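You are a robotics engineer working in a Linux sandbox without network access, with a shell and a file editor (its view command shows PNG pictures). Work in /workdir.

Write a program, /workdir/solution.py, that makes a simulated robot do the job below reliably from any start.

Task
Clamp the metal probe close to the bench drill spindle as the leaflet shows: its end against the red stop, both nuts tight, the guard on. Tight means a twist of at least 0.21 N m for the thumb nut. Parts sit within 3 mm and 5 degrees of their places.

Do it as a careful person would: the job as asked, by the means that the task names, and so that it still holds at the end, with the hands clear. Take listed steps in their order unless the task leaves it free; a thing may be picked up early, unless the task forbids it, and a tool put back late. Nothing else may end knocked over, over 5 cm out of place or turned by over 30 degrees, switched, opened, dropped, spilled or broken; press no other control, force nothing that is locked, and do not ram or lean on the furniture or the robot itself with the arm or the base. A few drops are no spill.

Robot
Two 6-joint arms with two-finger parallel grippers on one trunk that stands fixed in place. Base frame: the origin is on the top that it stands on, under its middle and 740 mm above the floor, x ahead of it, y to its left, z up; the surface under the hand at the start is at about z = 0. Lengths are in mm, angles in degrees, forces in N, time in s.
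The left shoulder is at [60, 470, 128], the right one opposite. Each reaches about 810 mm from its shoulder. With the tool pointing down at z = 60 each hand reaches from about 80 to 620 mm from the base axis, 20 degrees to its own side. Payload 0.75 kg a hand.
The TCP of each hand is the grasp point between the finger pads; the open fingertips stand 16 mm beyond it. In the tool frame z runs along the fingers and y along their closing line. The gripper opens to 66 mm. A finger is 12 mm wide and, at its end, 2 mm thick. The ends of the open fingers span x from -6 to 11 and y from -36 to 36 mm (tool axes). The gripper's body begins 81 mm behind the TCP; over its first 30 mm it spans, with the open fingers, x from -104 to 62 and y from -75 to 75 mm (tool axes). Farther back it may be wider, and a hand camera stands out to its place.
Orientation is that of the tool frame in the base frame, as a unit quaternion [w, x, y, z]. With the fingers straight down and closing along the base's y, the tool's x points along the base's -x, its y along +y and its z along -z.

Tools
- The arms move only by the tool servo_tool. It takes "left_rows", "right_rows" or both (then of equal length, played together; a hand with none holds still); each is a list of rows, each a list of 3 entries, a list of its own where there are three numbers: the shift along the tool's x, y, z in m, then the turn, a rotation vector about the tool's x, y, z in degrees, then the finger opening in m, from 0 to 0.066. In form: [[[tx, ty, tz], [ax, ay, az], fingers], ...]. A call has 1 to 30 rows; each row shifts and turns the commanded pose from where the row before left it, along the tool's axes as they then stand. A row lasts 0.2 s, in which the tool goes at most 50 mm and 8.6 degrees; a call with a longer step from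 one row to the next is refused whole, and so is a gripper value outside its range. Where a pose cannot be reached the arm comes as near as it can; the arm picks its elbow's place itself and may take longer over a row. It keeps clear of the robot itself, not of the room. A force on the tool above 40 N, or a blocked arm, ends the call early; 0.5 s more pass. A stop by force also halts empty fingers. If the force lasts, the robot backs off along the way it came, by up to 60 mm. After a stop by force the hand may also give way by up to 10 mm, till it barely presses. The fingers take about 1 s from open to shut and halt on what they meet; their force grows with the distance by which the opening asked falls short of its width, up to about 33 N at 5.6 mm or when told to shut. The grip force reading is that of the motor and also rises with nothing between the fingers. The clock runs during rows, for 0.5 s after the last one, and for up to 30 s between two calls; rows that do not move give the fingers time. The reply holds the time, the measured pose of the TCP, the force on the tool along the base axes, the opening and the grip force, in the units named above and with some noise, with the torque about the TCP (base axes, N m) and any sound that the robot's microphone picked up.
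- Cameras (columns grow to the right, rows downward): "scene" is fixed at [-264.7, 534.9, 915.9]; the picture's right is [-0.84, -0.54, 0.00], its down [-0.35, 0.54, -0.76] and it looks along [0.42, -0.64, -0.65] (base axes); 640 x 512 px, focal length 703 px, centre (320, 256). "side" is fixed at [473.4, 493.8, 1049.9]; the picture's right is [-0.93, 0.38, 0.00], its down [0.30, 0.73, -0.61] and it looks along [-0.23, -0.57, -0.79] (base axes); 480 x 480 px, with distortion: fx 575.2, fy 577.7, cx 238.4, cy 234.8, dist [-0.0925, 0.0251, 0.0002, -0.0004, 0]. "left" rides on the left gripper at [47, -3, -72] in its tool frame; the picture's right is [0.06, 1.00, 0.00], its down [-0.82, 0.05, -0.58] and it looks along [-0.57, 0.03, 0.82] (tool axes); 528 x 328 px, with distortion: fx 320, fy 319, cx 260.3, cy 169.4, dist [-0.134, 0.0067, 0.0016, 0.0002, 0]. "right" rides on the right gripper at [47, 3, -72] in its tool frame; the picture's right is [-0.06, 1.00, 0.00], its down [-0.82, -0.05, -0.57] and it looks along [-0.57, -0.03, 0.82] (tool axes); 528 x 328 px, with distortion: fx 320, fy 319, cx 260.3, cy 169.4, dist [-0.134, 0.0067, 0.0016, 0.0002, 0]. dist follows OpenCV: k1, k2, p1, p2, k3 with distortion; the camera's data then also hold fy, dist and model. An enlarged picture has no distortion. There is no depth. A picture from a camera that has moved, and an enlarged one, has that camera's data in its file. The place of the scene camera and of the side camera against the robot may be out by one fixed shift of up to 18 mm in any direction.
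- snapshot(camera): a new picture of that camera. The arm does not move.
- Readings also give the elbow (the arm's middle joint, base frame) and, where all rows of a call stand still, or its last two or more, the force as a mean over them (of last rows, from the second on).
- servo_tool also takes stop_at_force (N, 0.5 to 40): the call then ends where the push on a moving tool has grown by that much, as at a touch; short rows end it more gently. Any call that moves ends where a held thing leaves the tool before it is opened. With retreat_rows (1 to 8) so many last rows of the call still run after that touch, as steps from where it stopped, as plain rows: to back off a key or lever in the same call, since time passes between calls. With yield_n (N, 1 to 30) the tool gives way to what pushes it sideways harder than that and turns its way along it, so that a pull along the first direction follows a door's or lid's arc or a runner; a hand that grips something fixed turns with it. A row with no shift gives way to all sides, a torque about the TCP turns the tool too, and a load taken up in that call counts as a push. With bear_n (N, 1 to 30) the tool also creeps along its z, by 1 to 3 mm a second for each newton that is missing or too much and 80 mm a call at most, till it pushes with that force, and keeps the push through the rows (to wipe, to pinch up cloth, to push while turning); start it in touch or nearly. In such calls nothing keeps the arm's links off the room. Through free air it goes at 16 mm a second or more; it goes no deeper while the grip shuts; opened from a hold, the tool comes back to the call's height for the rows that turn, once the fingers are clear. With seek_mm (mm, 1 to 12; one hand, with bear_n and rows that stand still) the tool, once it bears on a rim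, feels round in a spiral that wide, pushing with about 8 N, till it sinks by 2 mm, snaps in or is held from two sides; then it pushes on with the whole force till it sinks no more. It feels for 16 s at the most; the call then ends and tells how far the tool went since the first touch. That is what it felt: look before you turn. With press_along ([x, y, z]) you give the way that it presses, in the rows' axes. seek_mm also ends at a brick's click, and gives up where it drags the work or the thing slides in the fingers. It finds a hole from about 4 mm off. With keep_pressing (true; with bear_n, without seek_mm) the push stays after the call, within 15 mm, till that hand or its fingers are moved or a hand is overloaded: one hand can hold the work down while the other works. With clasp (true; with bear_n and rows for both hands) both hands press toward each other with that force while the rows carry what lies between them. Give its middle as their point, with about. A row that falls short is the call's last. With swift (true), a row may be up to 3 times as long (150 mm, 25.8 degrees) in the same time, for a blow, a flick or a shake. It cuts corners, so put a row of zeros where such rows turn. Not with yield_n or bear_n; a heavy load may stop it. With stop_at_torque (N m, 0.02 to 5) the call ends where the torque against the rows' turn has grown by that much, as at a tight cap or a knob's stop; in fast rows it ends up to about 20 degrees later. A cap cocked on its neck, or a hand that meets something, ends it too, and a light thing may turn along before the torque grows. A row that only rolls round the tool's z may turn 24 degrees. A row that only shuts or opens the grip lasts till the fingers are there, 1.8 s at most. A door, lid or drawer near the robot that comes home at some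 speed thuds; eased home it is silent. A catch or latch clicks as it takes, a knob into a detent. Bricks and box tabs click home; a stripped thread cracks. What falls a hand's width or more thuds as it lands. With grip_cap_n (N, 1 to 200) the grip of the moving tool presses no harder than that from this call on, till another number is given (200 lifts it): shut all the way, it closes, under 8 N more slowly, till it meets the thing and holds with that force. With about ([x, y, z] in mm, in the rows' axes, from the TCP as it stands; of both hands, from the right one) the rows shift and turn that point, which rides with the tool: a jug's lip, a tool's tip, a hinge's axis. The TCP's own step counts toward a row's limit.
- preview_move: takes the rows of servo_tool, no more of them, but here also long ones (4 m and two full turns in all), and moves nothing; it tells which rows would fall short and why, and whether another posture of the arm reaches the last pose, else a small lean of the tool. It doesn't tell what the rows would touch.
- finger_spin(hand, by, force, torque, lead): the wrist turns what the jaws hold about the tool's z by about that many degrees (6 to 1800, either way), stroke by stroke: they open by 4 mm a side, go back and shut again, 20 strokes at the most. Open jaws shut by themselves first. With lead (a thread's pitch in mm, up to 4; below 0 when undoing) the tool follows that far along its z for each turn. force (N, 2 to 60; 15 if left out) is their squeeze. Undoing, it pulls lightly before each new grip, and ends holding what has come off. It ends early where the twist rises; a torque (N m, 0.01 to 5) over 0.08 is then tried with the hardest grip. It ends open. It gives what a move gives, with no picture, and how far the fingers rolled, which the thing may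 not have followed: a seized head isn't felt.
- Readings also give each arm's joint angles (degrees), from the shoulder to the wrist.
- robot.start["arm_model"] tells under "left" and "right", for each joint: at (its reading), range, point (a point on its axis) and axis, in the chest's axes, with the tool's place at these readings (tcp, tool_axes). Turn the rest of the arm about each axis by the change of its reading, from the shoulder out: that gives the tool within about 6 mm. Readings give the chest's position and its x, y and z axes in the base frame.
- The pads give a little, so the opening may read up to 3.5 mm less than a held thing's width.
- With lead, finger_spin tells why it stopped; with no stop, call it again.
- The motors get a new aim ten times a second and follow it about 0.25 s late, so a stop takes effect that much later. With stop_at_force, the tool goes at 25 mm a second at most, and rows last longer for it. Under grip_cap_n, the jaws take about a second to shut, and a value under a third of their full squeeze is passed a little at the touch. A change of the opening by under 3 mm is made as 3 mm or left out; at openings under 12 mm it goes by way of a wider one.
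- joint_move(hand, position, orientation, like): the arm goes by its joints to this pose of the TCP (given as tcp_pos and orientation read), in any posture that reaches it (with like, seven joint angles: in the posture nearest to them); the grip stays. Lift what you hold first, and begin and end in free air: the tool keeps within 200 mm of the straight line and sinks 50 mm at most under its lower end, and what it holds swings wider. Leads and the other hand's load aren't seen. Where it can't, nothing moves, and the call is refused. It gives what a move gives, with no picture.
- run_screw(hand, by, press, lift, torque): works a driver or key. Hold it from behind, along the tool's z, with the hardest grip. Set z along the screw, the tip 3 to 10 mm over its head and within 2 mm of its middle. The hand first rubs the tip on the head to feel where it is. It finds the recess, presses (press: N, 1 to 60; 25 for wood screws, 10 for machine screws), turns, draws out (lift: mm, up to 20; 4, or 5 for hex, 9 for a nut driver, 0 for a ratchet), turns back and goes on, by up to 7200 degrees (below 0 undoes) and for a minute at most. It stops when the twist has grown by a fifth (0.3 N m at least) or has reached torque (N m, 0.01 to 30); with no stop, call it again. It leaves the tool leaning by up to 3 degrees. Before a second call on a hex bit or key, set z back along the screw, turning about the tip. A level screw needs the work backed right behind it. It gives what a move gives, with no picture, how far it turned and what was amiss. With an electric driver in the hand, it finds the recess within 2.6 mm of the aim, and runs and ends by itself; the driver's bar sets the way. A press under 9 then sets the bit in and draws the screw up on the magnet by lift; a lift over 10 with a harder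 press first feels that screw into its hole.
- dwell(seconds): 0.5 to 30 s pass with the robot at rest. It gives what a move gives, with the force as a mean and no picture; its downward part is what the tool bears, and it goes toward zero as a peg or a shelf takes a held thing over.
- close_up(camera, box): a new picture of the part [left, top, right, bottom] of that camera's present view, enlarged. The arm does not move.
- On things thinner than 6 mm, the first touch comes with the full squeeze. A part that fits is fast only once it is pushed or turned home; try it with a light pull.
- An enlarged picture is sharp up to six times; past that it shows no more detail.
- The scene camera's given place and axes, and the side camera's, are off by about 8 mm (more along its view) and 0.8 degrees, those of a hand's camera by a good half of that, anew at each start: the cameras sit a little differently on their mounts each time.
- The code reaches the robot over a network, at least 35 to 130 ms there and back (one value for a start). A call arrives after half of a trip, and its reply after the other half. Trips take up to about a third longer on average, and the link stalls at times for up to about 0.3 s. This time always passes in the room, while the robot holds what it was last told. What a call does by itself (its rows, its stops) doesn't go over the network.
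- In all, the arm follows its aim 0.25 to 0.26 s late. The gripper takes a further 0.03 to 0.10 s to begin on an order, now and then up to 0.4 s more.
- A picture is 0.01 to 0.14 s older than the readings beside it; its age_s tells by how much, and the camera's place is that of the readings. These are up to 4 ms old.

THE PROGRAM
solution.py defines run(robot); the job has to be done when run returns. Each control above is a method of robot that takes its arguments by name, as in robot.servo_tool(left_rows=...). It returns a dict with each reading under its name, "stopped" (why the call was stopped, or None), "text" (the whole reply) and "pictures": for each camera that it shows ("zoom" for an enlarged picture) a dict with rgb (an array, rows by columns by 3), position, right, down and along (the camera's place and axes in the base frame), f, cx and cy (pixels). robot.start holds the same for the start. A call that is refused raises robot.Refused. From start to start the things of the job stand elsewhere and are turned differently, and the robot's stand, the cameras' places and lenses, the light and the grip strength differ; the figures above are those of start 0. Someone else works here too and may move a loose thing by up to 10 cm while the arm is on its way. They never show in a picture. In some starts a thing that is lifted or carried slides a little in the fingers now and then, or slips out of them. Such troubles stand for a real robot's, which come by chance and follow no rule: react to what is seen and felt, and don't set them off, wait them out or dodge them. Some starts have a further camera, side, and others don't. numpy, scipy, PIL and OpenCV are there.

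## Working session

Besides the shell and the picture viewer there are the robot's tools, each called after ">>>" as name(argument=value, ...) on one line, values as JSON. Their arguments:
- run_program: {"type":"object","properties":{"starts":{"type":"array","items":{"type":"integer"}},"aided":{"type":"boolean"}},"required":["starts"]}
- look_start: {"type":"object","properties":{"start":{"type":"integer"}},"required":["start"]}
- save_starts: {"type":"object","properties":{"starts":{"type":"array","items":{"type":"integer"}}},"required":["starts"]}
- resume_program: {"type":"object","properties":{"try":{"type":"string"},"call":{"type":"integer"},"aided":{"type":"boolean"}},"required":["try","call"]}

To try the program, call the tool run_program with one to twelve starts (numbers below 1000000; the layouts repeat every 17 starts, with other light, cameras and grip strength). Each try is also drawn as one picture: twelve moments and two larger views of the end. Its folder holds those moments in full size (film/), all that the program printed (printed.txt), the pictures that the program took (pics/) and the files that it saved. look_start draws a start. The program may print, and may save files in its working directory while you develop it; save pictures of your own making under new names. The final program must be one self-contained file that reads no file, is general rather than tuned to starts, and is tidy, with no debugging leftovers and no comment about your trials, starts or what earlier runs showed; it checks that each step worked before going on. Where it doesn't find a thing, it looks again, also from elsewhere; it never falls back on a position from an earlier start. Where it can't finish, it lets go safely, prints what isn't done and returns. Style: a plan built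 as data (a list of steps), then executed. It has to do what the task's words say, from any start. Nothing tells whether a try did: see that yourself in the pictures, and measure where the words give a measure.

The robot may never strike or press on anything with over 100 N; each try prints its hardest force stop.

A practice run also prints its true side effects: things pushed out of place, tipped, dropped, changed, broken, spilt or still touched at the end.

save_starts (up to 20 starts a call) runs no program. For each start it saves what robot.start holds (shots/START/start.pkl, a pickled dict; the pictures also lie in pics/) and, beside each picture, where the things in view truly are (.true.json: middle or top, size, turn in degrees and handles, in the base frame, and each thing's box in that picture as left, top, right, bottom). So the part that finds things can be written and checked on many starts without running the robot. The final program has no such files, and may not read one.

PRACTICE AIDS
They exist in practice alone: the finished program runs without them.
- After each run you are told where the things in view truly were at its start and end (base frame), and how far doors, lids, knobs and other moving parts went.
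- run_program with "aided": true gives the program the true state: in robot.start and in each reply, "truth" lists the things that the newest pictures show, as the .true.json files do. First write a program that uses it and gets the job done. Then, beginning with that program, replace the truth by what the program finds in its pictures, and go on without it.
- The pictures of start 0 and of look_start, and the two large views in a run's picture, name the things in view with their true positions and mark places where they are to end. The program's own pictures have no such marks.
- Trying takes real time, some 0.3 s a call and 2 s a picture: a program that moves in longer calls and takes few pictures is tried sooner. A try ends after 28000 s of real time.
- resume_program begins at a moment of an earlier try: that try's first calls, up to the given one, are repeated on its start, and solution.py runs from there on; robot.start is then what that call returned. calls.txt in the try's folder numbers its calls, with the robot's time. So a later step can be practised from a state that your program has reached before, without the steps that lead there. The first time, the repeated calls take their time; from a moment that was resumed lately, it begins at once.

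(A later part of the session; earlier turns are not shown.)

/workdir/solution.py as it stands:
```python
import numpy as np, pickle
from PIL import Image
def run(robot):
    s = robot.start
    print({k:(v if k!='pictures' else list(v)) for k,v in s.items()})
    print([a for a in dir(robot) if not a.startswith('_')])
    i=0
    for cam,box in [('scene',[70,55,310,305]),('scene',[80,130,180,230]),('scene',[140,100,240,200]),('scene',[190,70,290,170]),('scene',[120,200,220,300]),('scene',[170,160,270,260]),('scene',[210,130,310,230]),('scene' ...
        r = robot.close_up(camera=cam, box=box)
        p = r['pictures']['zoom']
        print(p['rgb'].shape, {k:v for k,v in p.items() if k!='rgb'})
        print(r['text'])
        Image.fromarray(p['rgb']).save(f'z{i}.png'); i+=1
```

View /workdir/pics/ov0.png

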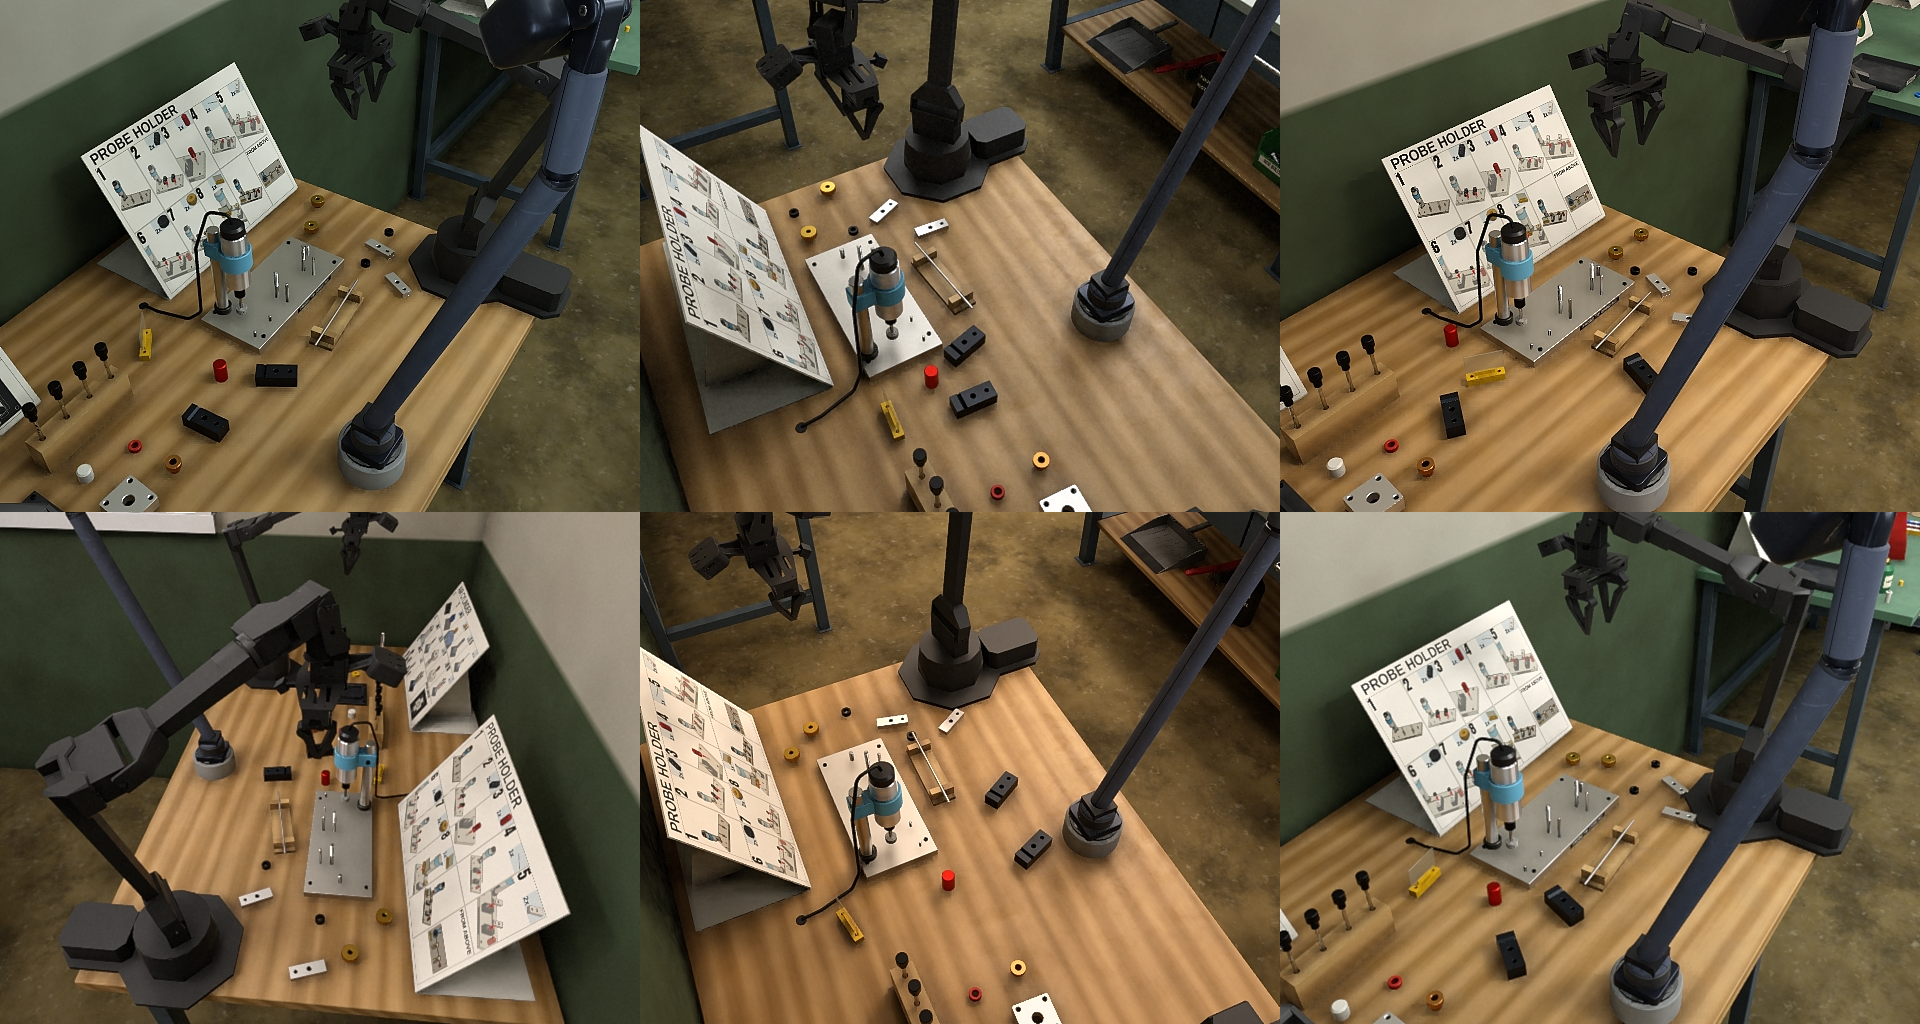

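View /workdir/pics/ov1.png

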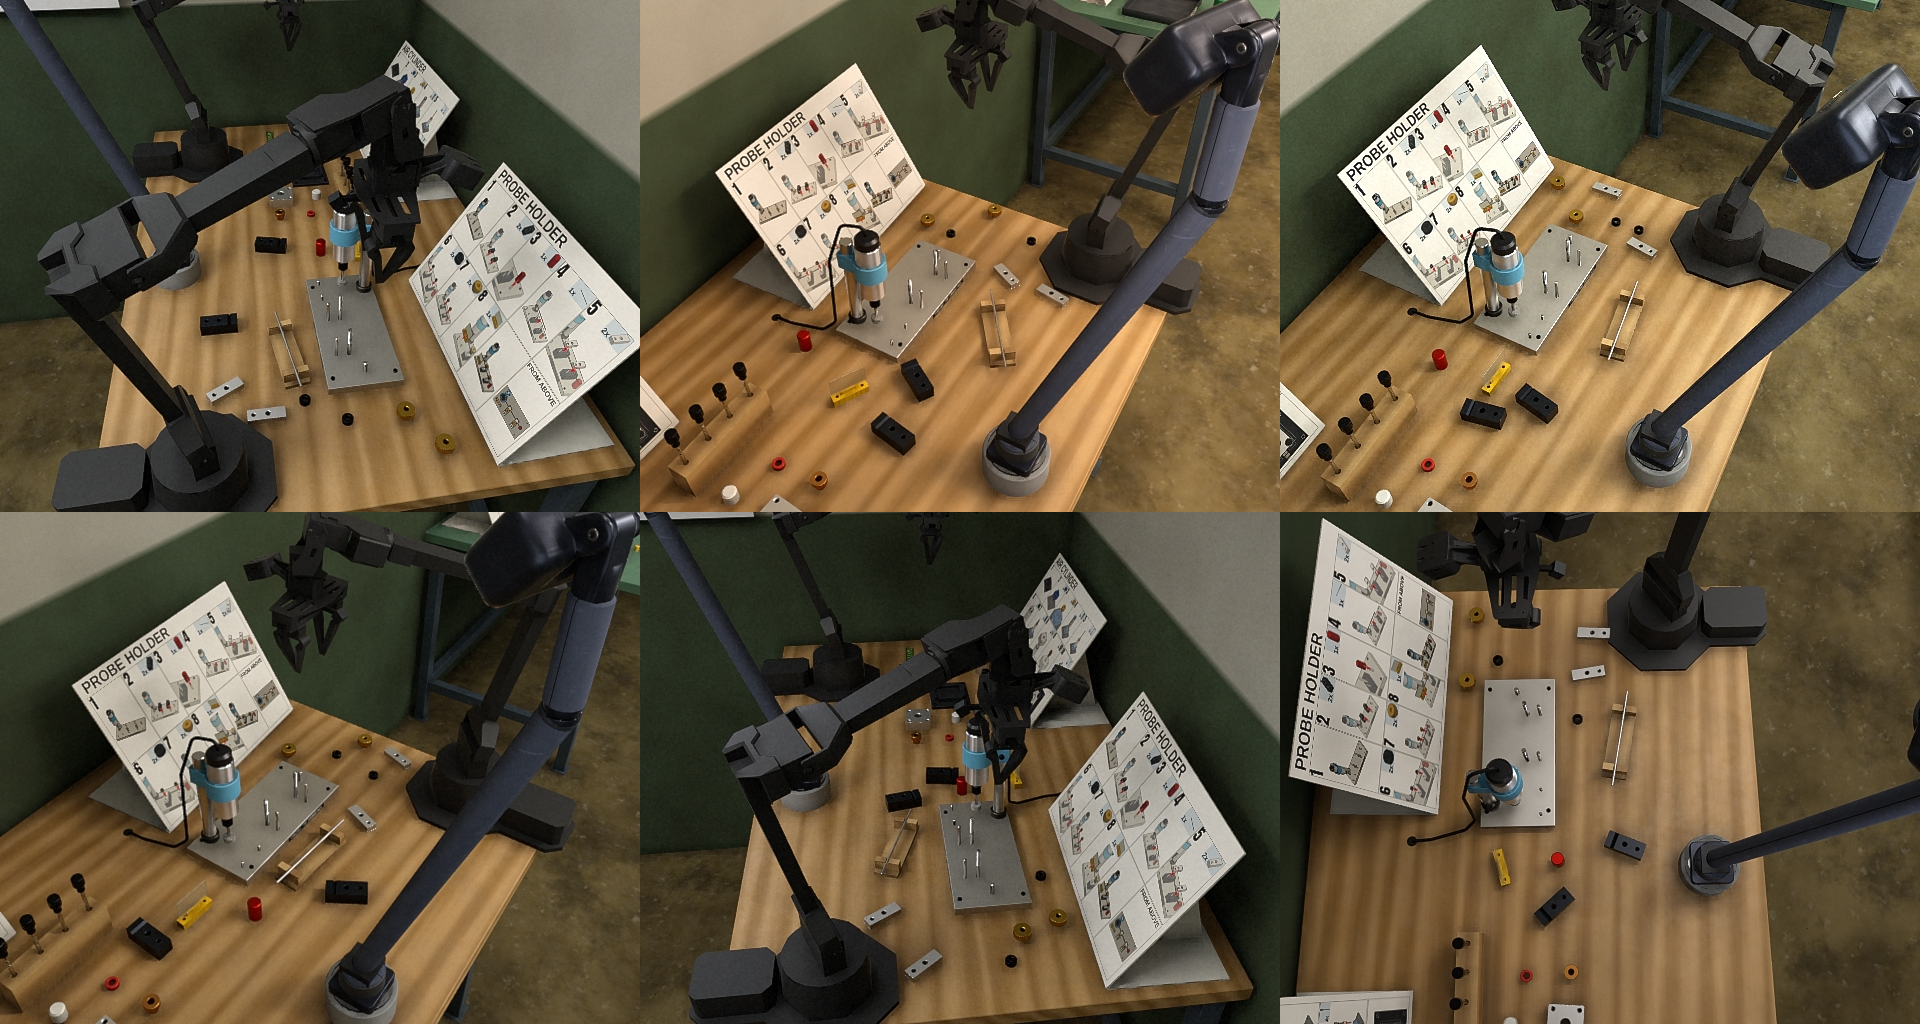

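View /workdir/pics/ov2.png

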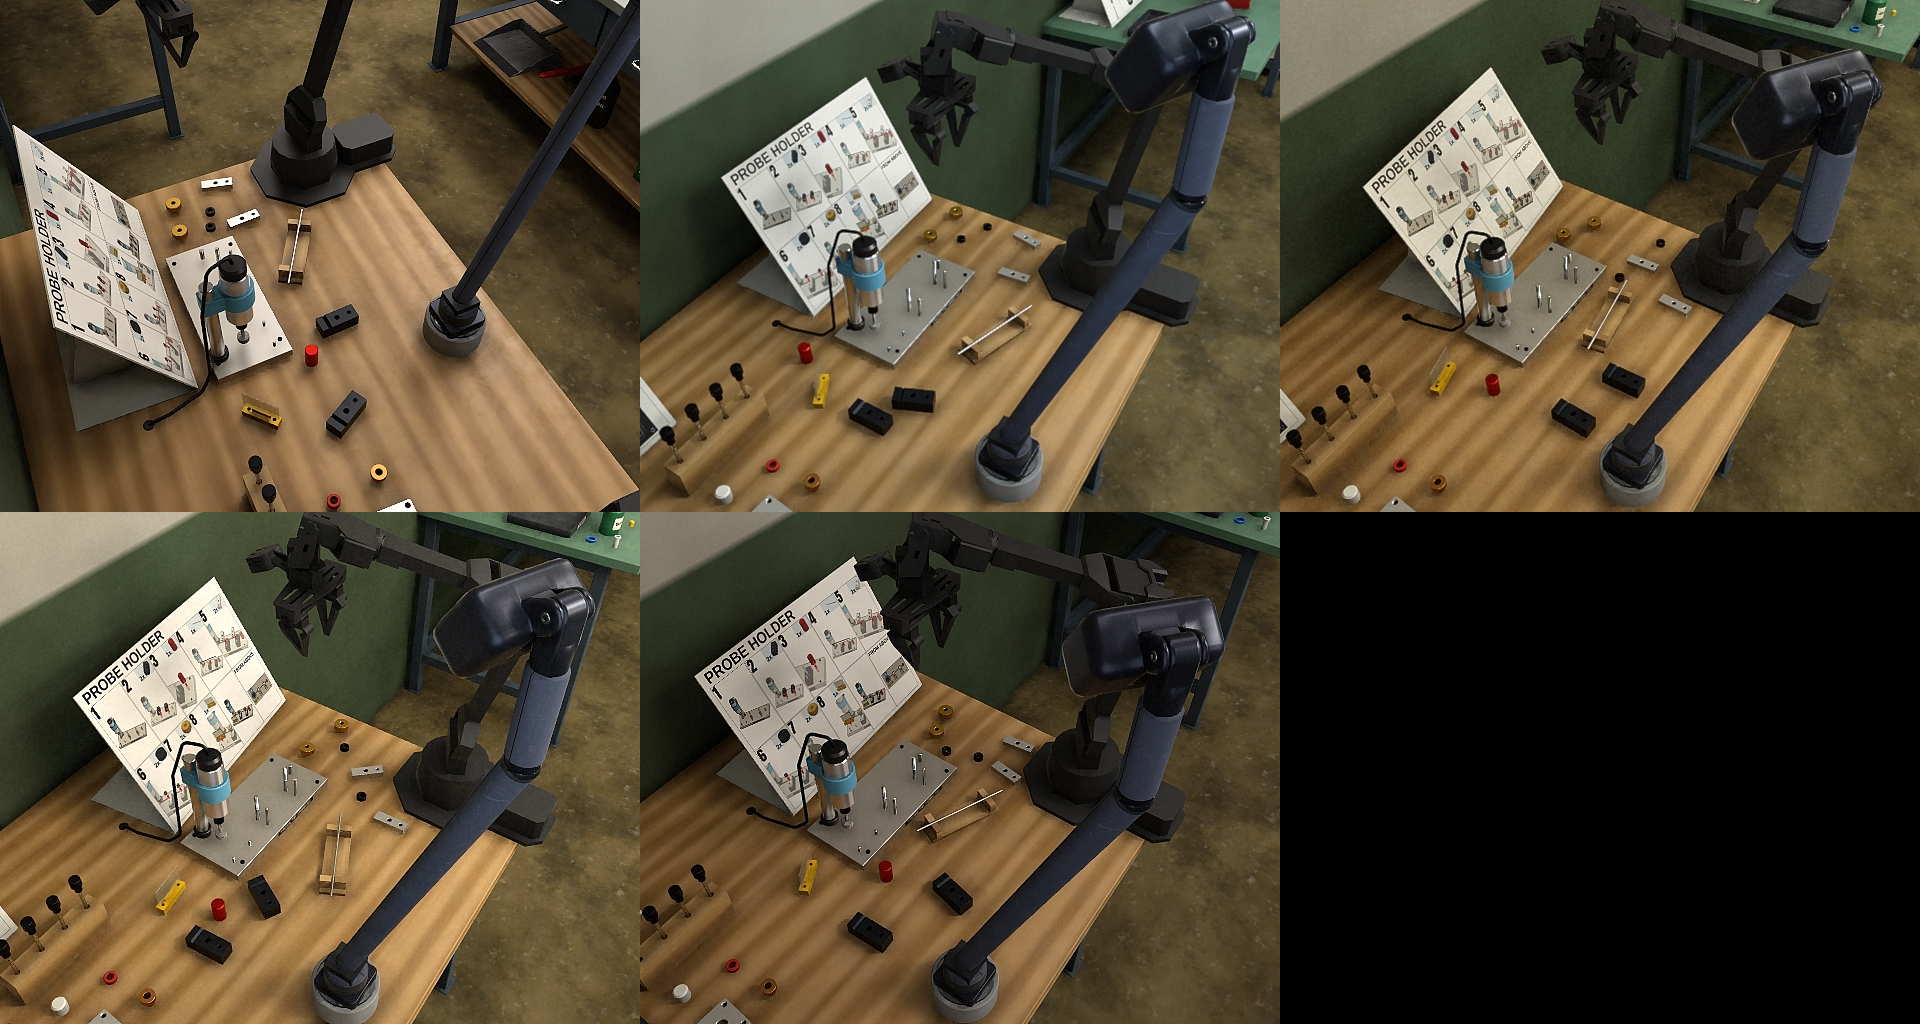

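```bash
cd /workdir; mkdir -p dev; cat > dev/base.py <<'E'
import numpy as np, pickle, time
from PIL import Image
from scipy.spatial.transform import Rotation as Rot
np.set_printoptions(precision=2, suppress=True, linewidth=200)
def q2R(q): return Rot.from_quat([q[1],q[2],q[3],q[0]]).as_matrix()
def R2q(R):
    q=Rot.from_matrix(R).as_quat(); return [float(q[3]),float(q[0]),float(q[1]),float(q[2])]
def Rz(a): return Rot.from_euler('z',a,degrees=True).as_matrix()
def Ry(a): return Rot.from_euler('y',a,degrees=True).as_matrix()
def Rx(a): return Rot.from_euler('x',a,degrees=True).as_matrix()
DOWN=np.diag([-1.,1,-1])
class Arm:
    def __init__(s,robot,hand='right'):
        s.r=robot; s.h=hand; s.last=robot.start; s.p,s.R=s.pose(); s.g=s.last[hand+'_gripper_width']; s.log=[]
    def pose(s): return np.array(s.last[s.h+'_tcp_pos'],float), q2R(s.last[s.h+'_orientation'])
    def rows(s,p,R,g=None,v=30,w=7,hold=0):
        if g is None: g=s.g
        p=np.array(p,float)
        rv=Rot.from_matrix(s.R.T@R).as_rotvec()
        n=int(max(1,np.ceil(np.linalg.norm(p-s.p)/v),np.ceil(np.degrees(np.linalg.norm(rv))/w)))
        out=[]; Rc=s.R
        for i in range(n):
            out.append([list(map(float,Rc.T@(p-s.p)/n/1000)),list(map(float,np.degrees(rv)/n)),g/1000])
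            Rc=Rc@Rot.from_rotvec(rv/n).as_matrix()
        out+=[[[0,0,0],[0,0,0],g/1000]]*hold
        s.p,s.R,s.g=p,R,g
        return out
    def go(s,p,R,g=None,v=30,w=7,hold=0,**kw):
        rows=s.rows(p,R,g,v,w,hold)
        for i in range(0,len(rows),30):
            s.last=s.r.servo_tool(**{s.h+'_rows':rows[i:i+30]},**kw)
        pm,Rm=s.pose()
        print('go',s.p,'err',pm-s.p,np.degrees(Rot.from_matrix(Rm@s.R.T).as_rotvec()),'F',s.last[s.h+'_ft_force'],'J',s.last[s.h+'_joint angles'],'t',s.last['clock'],s.last['stopped'], list(s.last.get('pictures',{})))
        return s.last
def save(pic,name,rot=False):
    a=pic['rgb']
    Image.fromarray(a[::-1,::-1] if rot else a).save(name+'.png')
    pickle.dump(dict(pic),open(name+'.pkl','wb'))
E
cat > dev/e1.py <<'E'
def run(robot):
    a=Arm(robot)
    t=time.time()
    r=a.go([330,-300,330],Ry(-20)@DOWN)
    print(r['text'], time.time()-t); print(r.keys())
    for k,y in enumerate([-400,-300,-200]):
        r=a.go([400,y,300],Ry(-15)@DOWN)
        t=time.time()
        r=robot.snapshot(camera='right'); save(r['pictures']['right'],f'l{k}',True)
        print(r['text'], time.time()-t)
        for j,box in enumerate([[150,0,380,143],[150,110,380,253]]):
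            r=robot.close_up(camera='right',box=box); save(r['pictures']['zoom'],f'l{k}_{j}',True)
            print(time.time()-t, r.keys())
E
cat dev/base.py dev/e1.py > solution.py
```

```text
(no output)
```

>>> run_program(starts=[0], aided=true)

```text
start 0: the program ran to its end; ended at 8 s after 13 calls; force stops 0; side effects: none; picture: runs/003_start0/film.png
truly, at the start (base frame, mm): probe cradle middle [244.0, 88.0, 12.0], turned -85.0 degrees; strap clamp middle [144.0, -351.0, 5.0], turned -117.0 degrees; clamp collar middle [228.0, -373.0, 5.0], turned 74.0 degrees; probe cradle middle [206.0, -47.0, 12.0], turned -58.0 degrees; strap clamp middle [225.0, -424.0, 5.0], turned -101.0 degrees; clamp collar middle [235.0, -481.0, 5.0], turned 109.0 degrees; end stop middle [287.0, -2.0, 18.0], turned 83.0 degrees; spark guard middle [438.0, 17.0, 29.0], turned -50.0 degrees; short metal probe middle [194.0, -215.0, 26.0], turned -83.0 degrees; thumb nut middle [374.0, -401.0, 10.0], turned 70.0 degrees; thumb nut middle [412.0, -483.0, 10.0], turned 56.0 degrees; cylinder barrel middle [430.0, 485.0, 35.0], turned -90.0 degrees; rear head middle [237.0, 479.0, 12.0], turned -85.0 degrees; return spring middle [245.0, 560.0, 20.0], turned -90.0 degrees; knurled bolt middle [401.0, 257.0, 67.0], turned 90.0 degrees; piston middle [420.0, 565.0, 56.0], turned -90.0 degrees
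truly, at the end (base frame, mm): probe cradle middle [244.0, 88.0, 12.0], turned -85.0 degrees; strap clamp middle [144.0, -351.0, 5.0], turned -117.0 degrees; clamp collar middle [228.0, -373.0, 5.0], turned 74.0 degrees; probe cradle middle [206.0, -47.0, 12.0], turned -58.0 degrees; strap clamp middle [225.0, -424.0, 5.0], turned -101.0 degrees; clamp collar middle [235.0, -481.0, 5.0], turned 109.0 degrees; end stop middle [287.0, -2.0, 18.0], turned 83.0 degrees; spark guard middle [438.0, 17.0, 29.0], turned -50.0 degrees; short metal probe middle [194.0, -215.0, 26.0], turned -83.0 degrees; thumb nut middle [374.0, -401.0, 10.0], turned 70.0 degrees; thumb nut middle [412.0, -483.0, 10.0], turned 56.0 degrees; leaflet middle [578.0, -300.0, 133.0], turned -90.0 degrees; cylinder barrel middle [430.0, 485.0, 35.0], turned -90.0 degrees; rear head middle [237.0, 479.0, 12.0], turned -85.0 degrees; return spring middle [245.0, 560.0, 20.0], turned -90.0 degrees; knurled bolt middle [401.0, 257.0, 67.0], turned 90.0 degrees
1.0, 37.7] t 1.6 None []
clock: 1.6
left_tcp_pos: [300.6, 470.5, 324.8]
left_orientation: [-0.006, 0.001, 1.0, 0.0]
left_ft_force: [0.6, 0.2, 0.3]
left_wrist_torque: [0.04, 0.05, 0.01]
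left_gripper_width: 66.0
left_finger_force: 0.1
left_joint angles: [-0.1, -19.1, 0.0, 90.9, 0.0, 108.9, -0.3]
left_elbow: [18.0, 469.9, 431.0]
right_tcp_pos: [326.9, -302.4, 327.0]
right_orientation: [0.168, -0.004, 0.986, -0.003]
right_ft_force: [-4.0, -4.8, -6.4]
right_wrist_torque: [-0.07, 0.2, -0.01]
right_gripper_width: 66.0
right_finger_force: 0.0
right_joint angles: [40.0, -16.2, 0.0, 90.2, -12.6, 91.0, 37.7]
right_elbow: [40.0, -487.0, 433.2]
right joints allow a turn about the tool's z of: [130.0, -210.0]
chest position: [-0.1, 0.1, 128.0]
chest axes: [[1.0, 0.0, 0.0], [0.0, 1.0, 0.0], [0.0, 0.0, 1.0]] 1.2057394981384277
dict_keys(['stopped', 'text', 'clock', 'left_tcp_pos', 'left_orientation', 'left_ft_force', 'left_wrist_torque', 'left_gripper_width', 'left_finger_force', 'left_joint angles', 'left_elbow', 'right_tcp_pos', 'right_orientation', 'right_ft_force', 'right_wrist_torque', 'right_gripper_width', 'right_finger_force', 'right_joint angles', 'right_elbow', "right joints allow a turn about the tool's z of", 'chest position', 'chest axes', 'truth', 'pictures'])
go [ 400. -400.  300.] err [-1.9 -0.8 -0.7] [-0.24  0.41  0.08] F [-7.5, -1.4, -5.0] J [13.6, -10.9, 0.0, 89.5, -3.5, 87.2, 13.1] t 3.2 None []
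taken 1.0005037784576416
1.7921805381774902 dict_keys(['stopped', 'text', '2.11 times; it has an f, cx and cy of its own', 'truth', 'pictures'])
2.54587459564209 dict_keys(['stopped', 'text', '2.23 times; it has an f, cx and cy of its own', 'truth', 'pictures'])
go [ 400. -300.  300.] err [-1.6 -0.9 -1.2] [-0.04  0.07  0.34] F [-5.8, -3.6, -5.3] J [30.5, -3.8, 0.0, 82.2, -7.4, 88.8, 29.4] t 5.1 None []
taken 1.2724785804748535
1.9636244773864746 dict_keys(['stopped', 'text', '2.11 times; it has an f, cx and cy of its own', 'truth', 'pictures'])
2.723417282104492 dict_keys(['stopped', 'text', '2.23 times; it has an f, cx and cy of its own', 'truth', 'pictures'])
go [ 400. -200.  300.] err [-1.9  0.2 -0.3] [-0.27  0.07  0.31] F [-7.4, -6.8, -7.3] J [43.4, 8.8, 0.0, 66.3, -10.3, 94.0, 41.2] t 7.1 None []
taken 1.0547220706939697
1.8602020740509033 dict_keys(['stopped', 'text', '2.11 times; it has an f, cx and cy of its own', 'truth', 'pictures'])
2.638091802597046 dict_keys(['stopped', 'text', '2.23 times; it has an f, cx and cy of its own', 'truth', 'pictures'])
```

```bash
cd /workdir; cat > dev/mont.py <<'E'
import sys, numpy as np
from PIL import Image
out=sys.argv[1]; nc=int(sys.argv[2]); fs=sys.argv[3:]
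ims=[Image.open(f).convert('RGB') for f in fs]
w=max(i.width for i in ims); h=max(i.height for i in ims)
nr=(len(ims)+nc-1)//nc
M=Image.new('RGB',(w*nc,h*nr))
for k,i in enumerate(ims): M.paste(i,((k%nc)*w,(k//nc)*h))
M.save(out)
E
cd runs/003_start0; python3 ../../dev/mont.py ../../pics/m.png 3 l2.png l1.png l0.png l2_1.png l1_1.png l0_1.png l2_0.png l1_0.png l0_0.png; cat calls.txt
```

```text
1 1.6 s servo_tool
2 3.2 s servo_tool
3 3.2 s snapshot
4 3.4 s close_up
5 3.6 s close_up
6 5.1 s servo_tool
7 5.1 s snapshot
8 5.3 s close_up
9 5.5 s close_up
10 7.1 s servo_tool
11 7.2 s snapshot
12 7.4 s close_up
13 7.5 s close_up
```

View /workdir/pics/m.png

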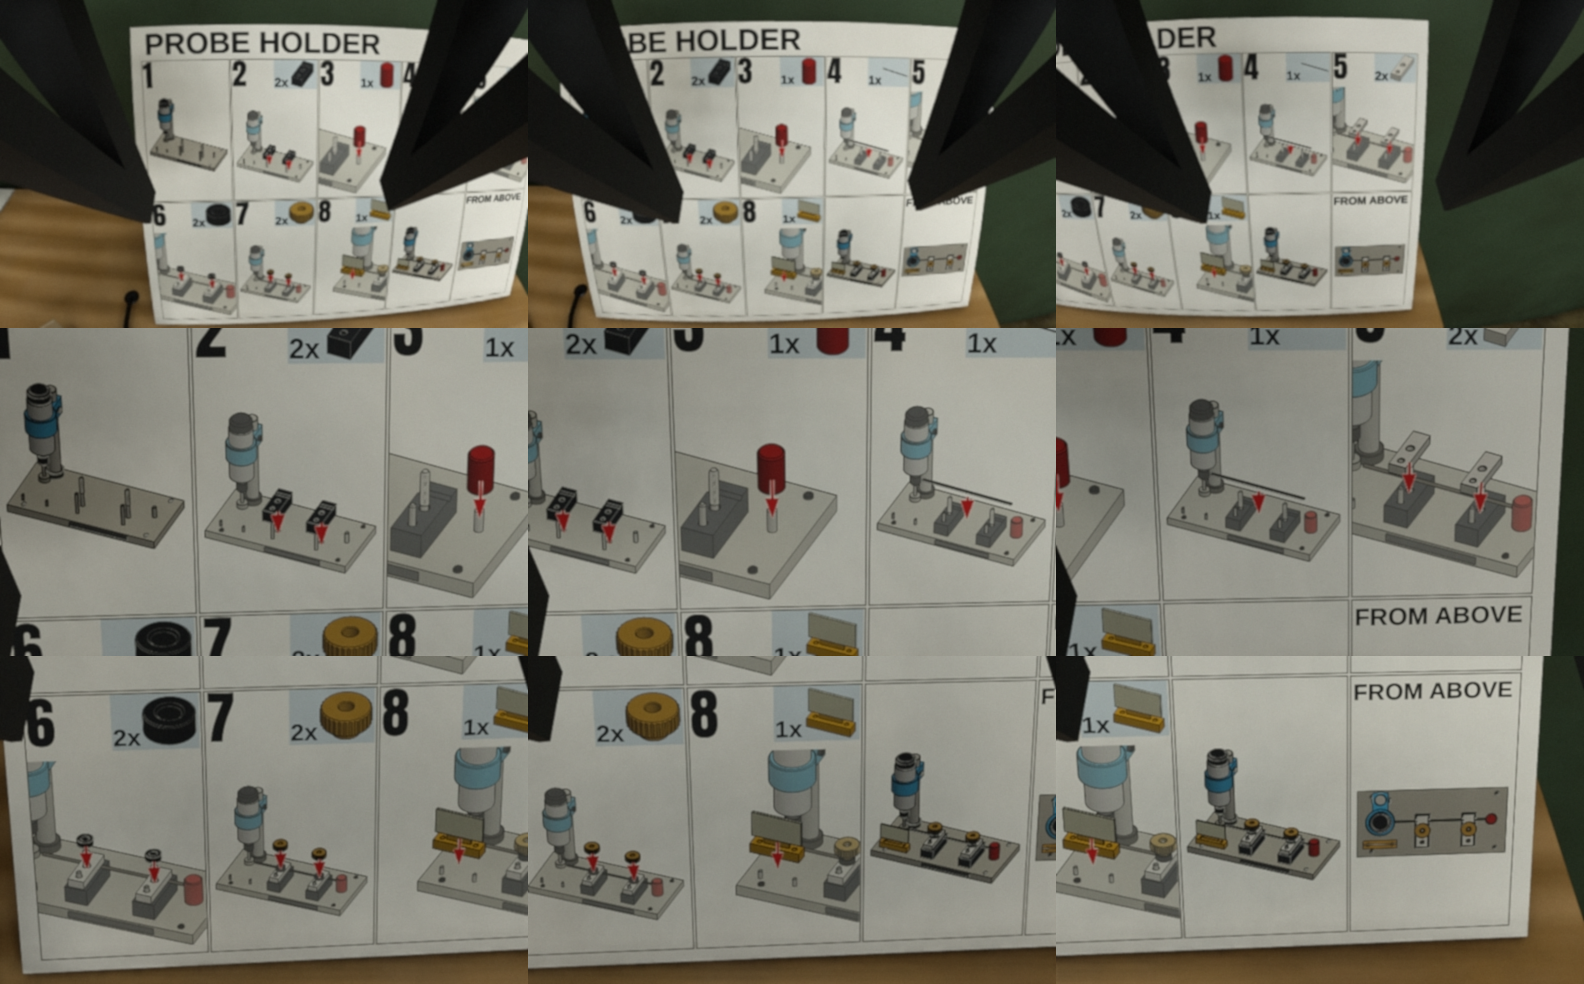

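```bash
cd /workdir; cat >> dev/base.py <<'E'
def proj(pic,P):
    P=np.atleast_2d(np.array(P,float))-pic['position']
    z=P@pic['along']; x=P@pic['right']/z; y=P@pic['down']/z
    d=pic.get('dist')
    if d is not None:
        r2=x*x+y*y; k=1+d[0]*r2+d[1]*r2*r2
        x,y=x*k+2*d[2]*x*y+d[3]*(r2+2*x*x), y*k+d[2]*(r2+2*y*y)+2*d[3]*x*y
    return np.c_[pic['cx']+pic['f']*x, pic['cy']+pic.get('fy',pic['f'])*y]
def look(robot,name,P=None,halfs=(),cam='right'):
    r=robot.snapshot(camera=cam); pic=r['pictures'][cam]; save(pic,name,True)
    for j,h in enumerate(halfs):
        u,v=proj(pic,P)[0]
        r=robot.close_up(camera=cam,box=[int(u-h),int(v-h*.62),int(u+h),int(v+h*.62)]); save(r['pictures']['zoom'],f'{name}_{j}',True)
    return pic
E
cat > dev/e2.py <<'E'
def run(robot):
    a=Arm(robot)
    r=a.go([400,-400,300],Ry(-15)@DOWN)
    for j,box in enumerate([[150,45,250,107],[235,45,335,107],[310,45,410,107],[150,140,270,215]]):
        r=robot.close_up(camera='right',box=box); save(r['pictures']['zoom'],f'l_{j}',True)
    R=Ry(15)@DOWN
    def over(name,P,d,R,halfs):
        P=np.array(P,float)
        cam=np.array([47,3,-72.]); al=np.array([-.57,-.03,.82]); dn=np.array([-.82,-.05,-.57])
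        p=P-R@(cam+al*d-dn*d*.2)
        a.go([p[0],p[1],max(p[2],a.p[2])],R)
        a.go(p,R,hold=1)
        look(robot,name,P,halfs)
    over('nut',[374,-401,10],170,DOWN,[60])
    over('collar',[235,-481,5],150,DOWN,[50])
    over('strap',[225,-424,5],150,R,[100])
    over('strap2',[225,-424,5],150,Rz(60)@DOWN,[100])
    a.go([250,-350,250],DOWN)
    over('plateA',[335,-270,15],230,DOWN,[120])
    over('plateB',[335,-230,15],300,Rz(30)@Ry(15)@DOWN,[150])
    over('plateC',[335,-230,15],300,Rz(80)@DOWN,[150])
    a.go([200,-250,250],DOWN)
    over('probe',[194,-215,26],230,DOWN,[150])
    over('cradle',[206,-47,12],160,Rz(32)@R,[100])
    over('cradle2',[206,-47,12],160,Rz(100)@DOWN,[100])
    a.go([200,-50,250],DOWN)
    over('stop',[287,-2,18],170,DOWN,[70])
    over('plateD',[335,-130,15],260,DOWN,[120])
    a.go([250,30,280],DOWN)
    over('guard',[438,17,29],220,Rz(20)@Ry(-15)@DOWN,[80])
    a.go([250,30,280],DOWN)
E
cat dev/base.py dev/e2.py > solution.py
```

```text
(no output)
```

>>> run_program(starts=[0])

```text
start 0: the program ran to its end; ended at 59 s after 62 calls; force stops 1, the hardest at 49 N; side effects: none; picture: runs/004_start0/film.png
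truly, at the start (base frame, mm): probe cradle middle [244.0, 88.0, 12.0], turned -85.0 degrees; strap clamp middle [144.0, -351.0, 5.0], turned -117.0 degrees; clamp collar middle [228.0, -373.0, 5.0], turned 74.0 degrees; probe cradle middle [206.0, -47.0, 12.0], turned -58.0 degrees; strap clamp middle [225.0, -424.0, 5.0], turned -101.0 degrees; clamp collar middle [235.0, -481.0, 5.0], turned 109.0 degrees; end stop middle [287.0, -2.0, 18.0], turned 83.0 degrees; spark guard middle [438.0, 17.0, 29.0], turned -50.0 degrees; short metal probe middle [194.0, -215.0, 26.0], turned -83.0 degrees; thumb nut middle [374.0, -401.0, 10.0], turned 70.0 degrees; thumb nut middle [412.0, -483.0, 10.0], turned 56.0 degrees; cylinder barrel middle [430.0, 485.0, 35.0], turned -90.0 degrees; rear head middle [237.0, 479.0, 12.0], turned -85.0 degrees; return spring middle [245.0, 560.0, 20.0], turned -90.0 degrees; knurled bolt middle [401.0, 257.0, 67.0], turned 90.0 degrees; piston middle [420.0, 565.0, 56.0], turned -90.0 degrees
truly, at the end (base frame, mm): probe cradle middle [244.0, 88.0, 12.0], turned -85.0 degrees; strap clamp middle [144.0, -351.0, 5.0], turned -117.0 degrees; clamp collar middle [228.0, -373.0, 5.0], turned 74.0 degrees; probe cradle middle [206.0, -47.0, 12.0], turned -58.0 degrees; strap clamp middle [225.0, -424.0, 5.0], turned -101.0 degrees; clamp collar middle [235.0, -481.0, 5.0], turned 109.0 degrees; end stop middle [287.0, -2.0, 18.0], turned 83.0 degrees; spark guard middle [438.0, 17.0, 29.0], turned -50.0 degrees; short metal probe middle [194.0, -215.0, 26.0], turned -83.0 degrees; thumb nut middle [374.0, -401.0, 10.0], turned 70.0 degrees; thumb nut middle [412.0, -483.0, 10.0], turned 56.0 degrees; knurled bolt middle [401.0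, 124.0, 67.0], turned 90.0 degrees; knurled bolt middle [400.0, 168.0, 67.0], turned 90.0 degrees; cylinder barrel middle [430.0, 485.0, 35.0], turned -90.0 degrees; rear head middle [237.0, 479.0, 12.0], turned -85.0 degrees; return spring middle [245.0, 560.0, 20.0], turned -90.0 degrees
.1] [-0.8   0.34  0.  ] F [2.7, 3.7, -1.1] J [57.4, -17.5, 0.0, 104.7, -0.2, 93.6, 57.3] t 30.7 None []
go [ 147.62 -213.4   250.  ] err [-0.02 -2.4  -1.8 ] [-0.8  -0.11 -0.11] F [-2.3, -5.3, -3.6] J [71.2, -16.5, 0.0, 103.6, -0.3, 93.7, 71.2] t 32.0 None []
go [ 147.62 -213.4   168.82] err [1.88 0.3  1.78] [-0.11 -0.34 -0.23] F [0.1, -0.1, 4.7] J [71.1, -15.2, 0.0, 117.3, -0.4, 77.9, 71.3] t 33.3 None []
go [208.18 -45.4  168.82] err [ 0.42 -1.1  -3.62] [-0.85 -0.42 -0.02] F [-5.1, -10.2, -2.7] J [67.2, 27.8, 0.0, 63.7, 8.0, 101.4, 36.0] t 35.5 None []
go [208.18 -45.4   91.45] err [1.22 1.   0.85] [-0.49 -0.43 -0.06] F [0.4, 0.0, 3.9] J [67.1, 30.1, 0.0, 73.8, 8.0, 88.7, 34.1] t 36.8 None []
go [208.92 -64.72  91.45] err [ 2.28 -1.18 -9.95] [-1.89  0.24 -0.51] F [3.5, 11.9, -1.1] J [69.7, 19.9, 0.0, 91.2, -0.4, 70.7, -29.7] t 39.8 None []
go [208.92 -64.72  89.44] err [ 2.48 -0.98 -8.34] [-1.64  0.18 -0.51] F [5.0, 9.4, -0.9] J [69.7, 19.9, 0.0, 91.4, -0.4, 70.4, -29.7] t 40.8 None []
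go [200. -50. 250.] err [ 1.   0.  -2.6] [-0.8  -0.34 -0.23] F [-4.3, -11.1, -6.7] J [71.7, 18.0, 0.0, 62.0, -0.6, 100.6, 71.7] t 44.8 None []
go [264.98  -1.6  250.  ] err [-0.48  0.6  -5.6 ] [-1.26 -0.11 -0.11] F [-3.6, -8.6, -4.0] J [66.6, 43.6, 0.0, 18.6, -0.6, 118.9, 66.4] t 46.0 None []
go [264.98  -1.6  104.78] err [  0.32  -1.2  -12.78] [-1.95  0.23  0.  ] F [5.5, 13.3, 0.5] J [66.5, 34.9, 0.0, 64.3, -0.5, 82.6, 66.5] t 47.8 None []
go [ 276.44 -127.8   185.84] err [ 1.06  3.2  -6.24] [-1.26  0.11 -0.11] F [6.5, 9.9, 1.6] J [58.1, 10.6, 0.0, 85.7, -0.5, 84.8, 58.1] t 49.9 None []
go [ 276.44 -127.8   185.84] err [ 0.76  2.7  -6.44] [-1.26  0.11  0.  ] F [5.2, 10.2, 1.4] J [58.1, 10.5, 0.0, 85.8, -0.5, 84.8, 58.1] t 50.9 None []
go [250.  30. 280.] err [  6.9 -34.2 -22.1] [-0.8  -0.34  0.11] F [-3.5, -7.1, -3.4] J [67.3, 43.8, 0.0, 15.3, -0.6, 121.6, 66.9] t 53.3 None []
go [366.64  -7.48 280.  ] err [  6.66 -32.72 -33.  ] [-1.89  1.02 -0.12] F [10.0, 17.8, 7.7] J [57.4, 32.6, 0.0, 39.5, -9.3, 98.0, 35.2] t 54.9 None []
go [366.64  -7.48 146.98] err [  4.86 -28.02  32.32] [ 1.84 -4.17  3.55] F [-3.7, -5.6, -2.2] J [58.4, 24.4, 0.0, 67.3, -11.4, 72.3, 36.7] t 56.7 stopped in row 6 (right hand): the force on the tool passed its limit at 49 N (the readings are from after the stop); the commanded pose is now the measured one []
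go [250.  30. 280.] err [  5.6 -41.9  15.9] [ 2.52 -5.85  4.7 ] F [-3.6, -7.4, -2.7] J [68.6, 38.9, 0.0, 16.5, -4.9, 119.8, 61.2] t 59.0 None []
```

```bash
cd /workdir/runs/004_start0; python3 ../../dev/mont.py ../../pics/m.png 3 l_0.png l_1.png l_2.png nut_0.png collar_0.png strap_0.png strap2_0.png cradle_0.png cradle2_0.png stop_0.png guard_0.png probe_0.png;  python3 ../../dev/mont.py ../../pics/m2.png 3 plateA.png plateB.png plateC.png plateA_0.png plateB_0.png plateC_0.png plateD.png plateD_0.png guard.png cradle.png probe.png nut.png; head -20 printed.txt
```

```text
go [ 400. -400.  300.] err [-3.8 -0.7 -2.8] [-0.14  0.86  0.21] F [-5.9, -2.1, -5.9] J [13.5, -11.0, 0.0, 90.0, -3.3, 87.3, 13.0] t 1.6 None []
go [ 351.98 -400.6   300.  ] err [ 0.32 -0.3   0.  ] [-0.11 -0.11  0.34] F [-2.6, 0.0, -3.2] J [13.4, -9.8, 0.0, 87.1, -0.1, 102.6, 12.9] t 3.4 None []
go [ 351.98 -400.6    96.78] err [ 2.02 -0.3   3.72] [ 0.   -0.46  0.23] F [1.2, 0.7, 4.7] J [13.3, -5.4, 0.0, 121.6, -0.1, 63.4, 13.1] t 5.6 None []
go [ 221.1  -481.     96.78] err [2.6  0.4  2.12] [ 0.23 -0.11  0.11] F [5.7, 0.4, -0.2] J [-3.9, -33.1, 0.0, 145.3, 0.2, 67.7, -4.2] t 7.7 None []
go [ 221.1 -481.    73.1] err [1.1 0.6 3.3] [ 0.23 -0.34  0.  ] F [-0.6, -0.4, 4.6] J [-3.9, -31.1, 0.0, 148.8, 0.2, 62.1, -4.1] t 8.7 None []
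go [ 229.2  -424.     74.38] err [-2.1  -0.7   0.12] [ 0.04 -0.07  0.34] F [-6.1, -1.5, -1.5] J [11.8, -16.3, 0.0, 139.8, 3.1, 71.2, 10.1] t 10.2 None []
go [ 229.2  -424.     74.38] err [-1.8  -0.4   0.32] [0.04 0.06 0.34] F [-5.3, -1.3, -1.7] J [11.9, -16.2, 0.0, 139.6, 3.1, 71.4, 10.1] t 11.2 None []
go [ 218.05 -436.04   74.38] err [0.95 0.94 1.82] [-0.06  0.1  -0.16] F [5.5, 1.7, 0.5] J [12.5, -30.7, 0.0, 148.6, 0.0, 62.2, -47.5] t 13.9 None []
go [ 218.05 -436.04   73.1 ] err [0.55 1.04 1.6 ] [ 0.    0.   -0.16] F [4.5, 0.3, 2.6] J [12.5, -30.7, 0.0, 148.9, 0.0, 61.8, -47.4] t 14.9 None []
go [ 250. -350.  250.] err [-1.8 -2.8 -2. ] [-0.23  0.11  0.11] F [-3.3, -3.2, -4.9] J [32.0, -25.8, 0.0, 111.2, -0.1, 94.7, 31.9] t 17.6 None []
go [ 288.62 -268.4   250.  ] err [-2.12 -2.4  -2.2 ] [-0.57  0.34  0.23] F [-4.7, -4.1, -3.6] J [41.5, -10.4, 0.0, 97.8, -0.2, 93.3, 41.2] t 19.0 None []
go [ 288.62 -268.4   157.82] err [ 0.18 -0.6   3.08] [-0.11 -0.34  0.11] F [1.1, -0.5, 4.0] J [41.5, -8.8, 0.0, 112.9, -0.2, 75.8, 41.4] t 20.6 None []
go [ 317.6  -236.58  235.47] err [-0.5  -0.52 -0.07] [-0.33 -0.22 -0.03] F [-7.6, -5.1, -4.9] J [40.7, 7.5, 0.0, 80.5, 2.5, 106.9, 11.2] t 22.7 None []
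go [ 317.6  -236.58  235.47] err [-0.7  -0.32  0.23] [-0.22 -0.06  0.2 ] F [-7.3, -5.9, -4.1] J [40.7, 7.6, 0.0, 80.3, 2.6, 107.1, 10.9] t 23.7 None []
go [ 319.06 -303.14  235.47] err [ 1.74  1.54 -1.27] [-0.77  0.56  0.1 ] F [6.1, 5.4, 3.9] J [33.1, -8.7, 0.0, 98.6, -0.4, 90.9, -47.0] t 26.3 None []
go [ 319.06 -303.14  223.2 ] err [ 1.64  0.84 -1.8 ] [-0.77  0.56  0.1 ] F [7.0, 4.5, 3.4] J [33.0, -8.8, 0.0, 101.2, -0.4, 88.5, -47.1] t 27.3 None []
go [ 200. -250.  250.] err [ 2.5  1.2 -3.1] [-0.8   0.34  0.  ] F [2.7, 3.7, -1.1] J [57.4, -17.5, 0.0, 104.7, -0.2, 93.6, 57.3] t 30.7 None []
go [ 147.62 -213.4   250.  ] err [-0.02 -2.4  -1.8 ] [-0.8  -0.11 -0.11] F [-2.3, -5.3, -3.6] J [71.2, -16.5, 0.0, 103.6, -0.3, 93.7, 71.2] t 32.0 None []
go [ 147.62 -213.4   168.82] err [1.88 0.3  1.78] [-0.11 -0.34 -0.23] F [0.1, -0.1, 4.7] J [71.1, -15.2, 0.0, 117.3, -0.4, 77.9, 71.3] t 33.3 None []
go [208.18 -45.4  168.82] err [ 0.42 -1.1  -3.62] [-0.85 -0.42 -0.02] F [-5.1, -10.2, -2.7] J [67.2, 27.8, 0.0, 63.7, 8.0, 101.4, 36.0] t 35.5 None []
```

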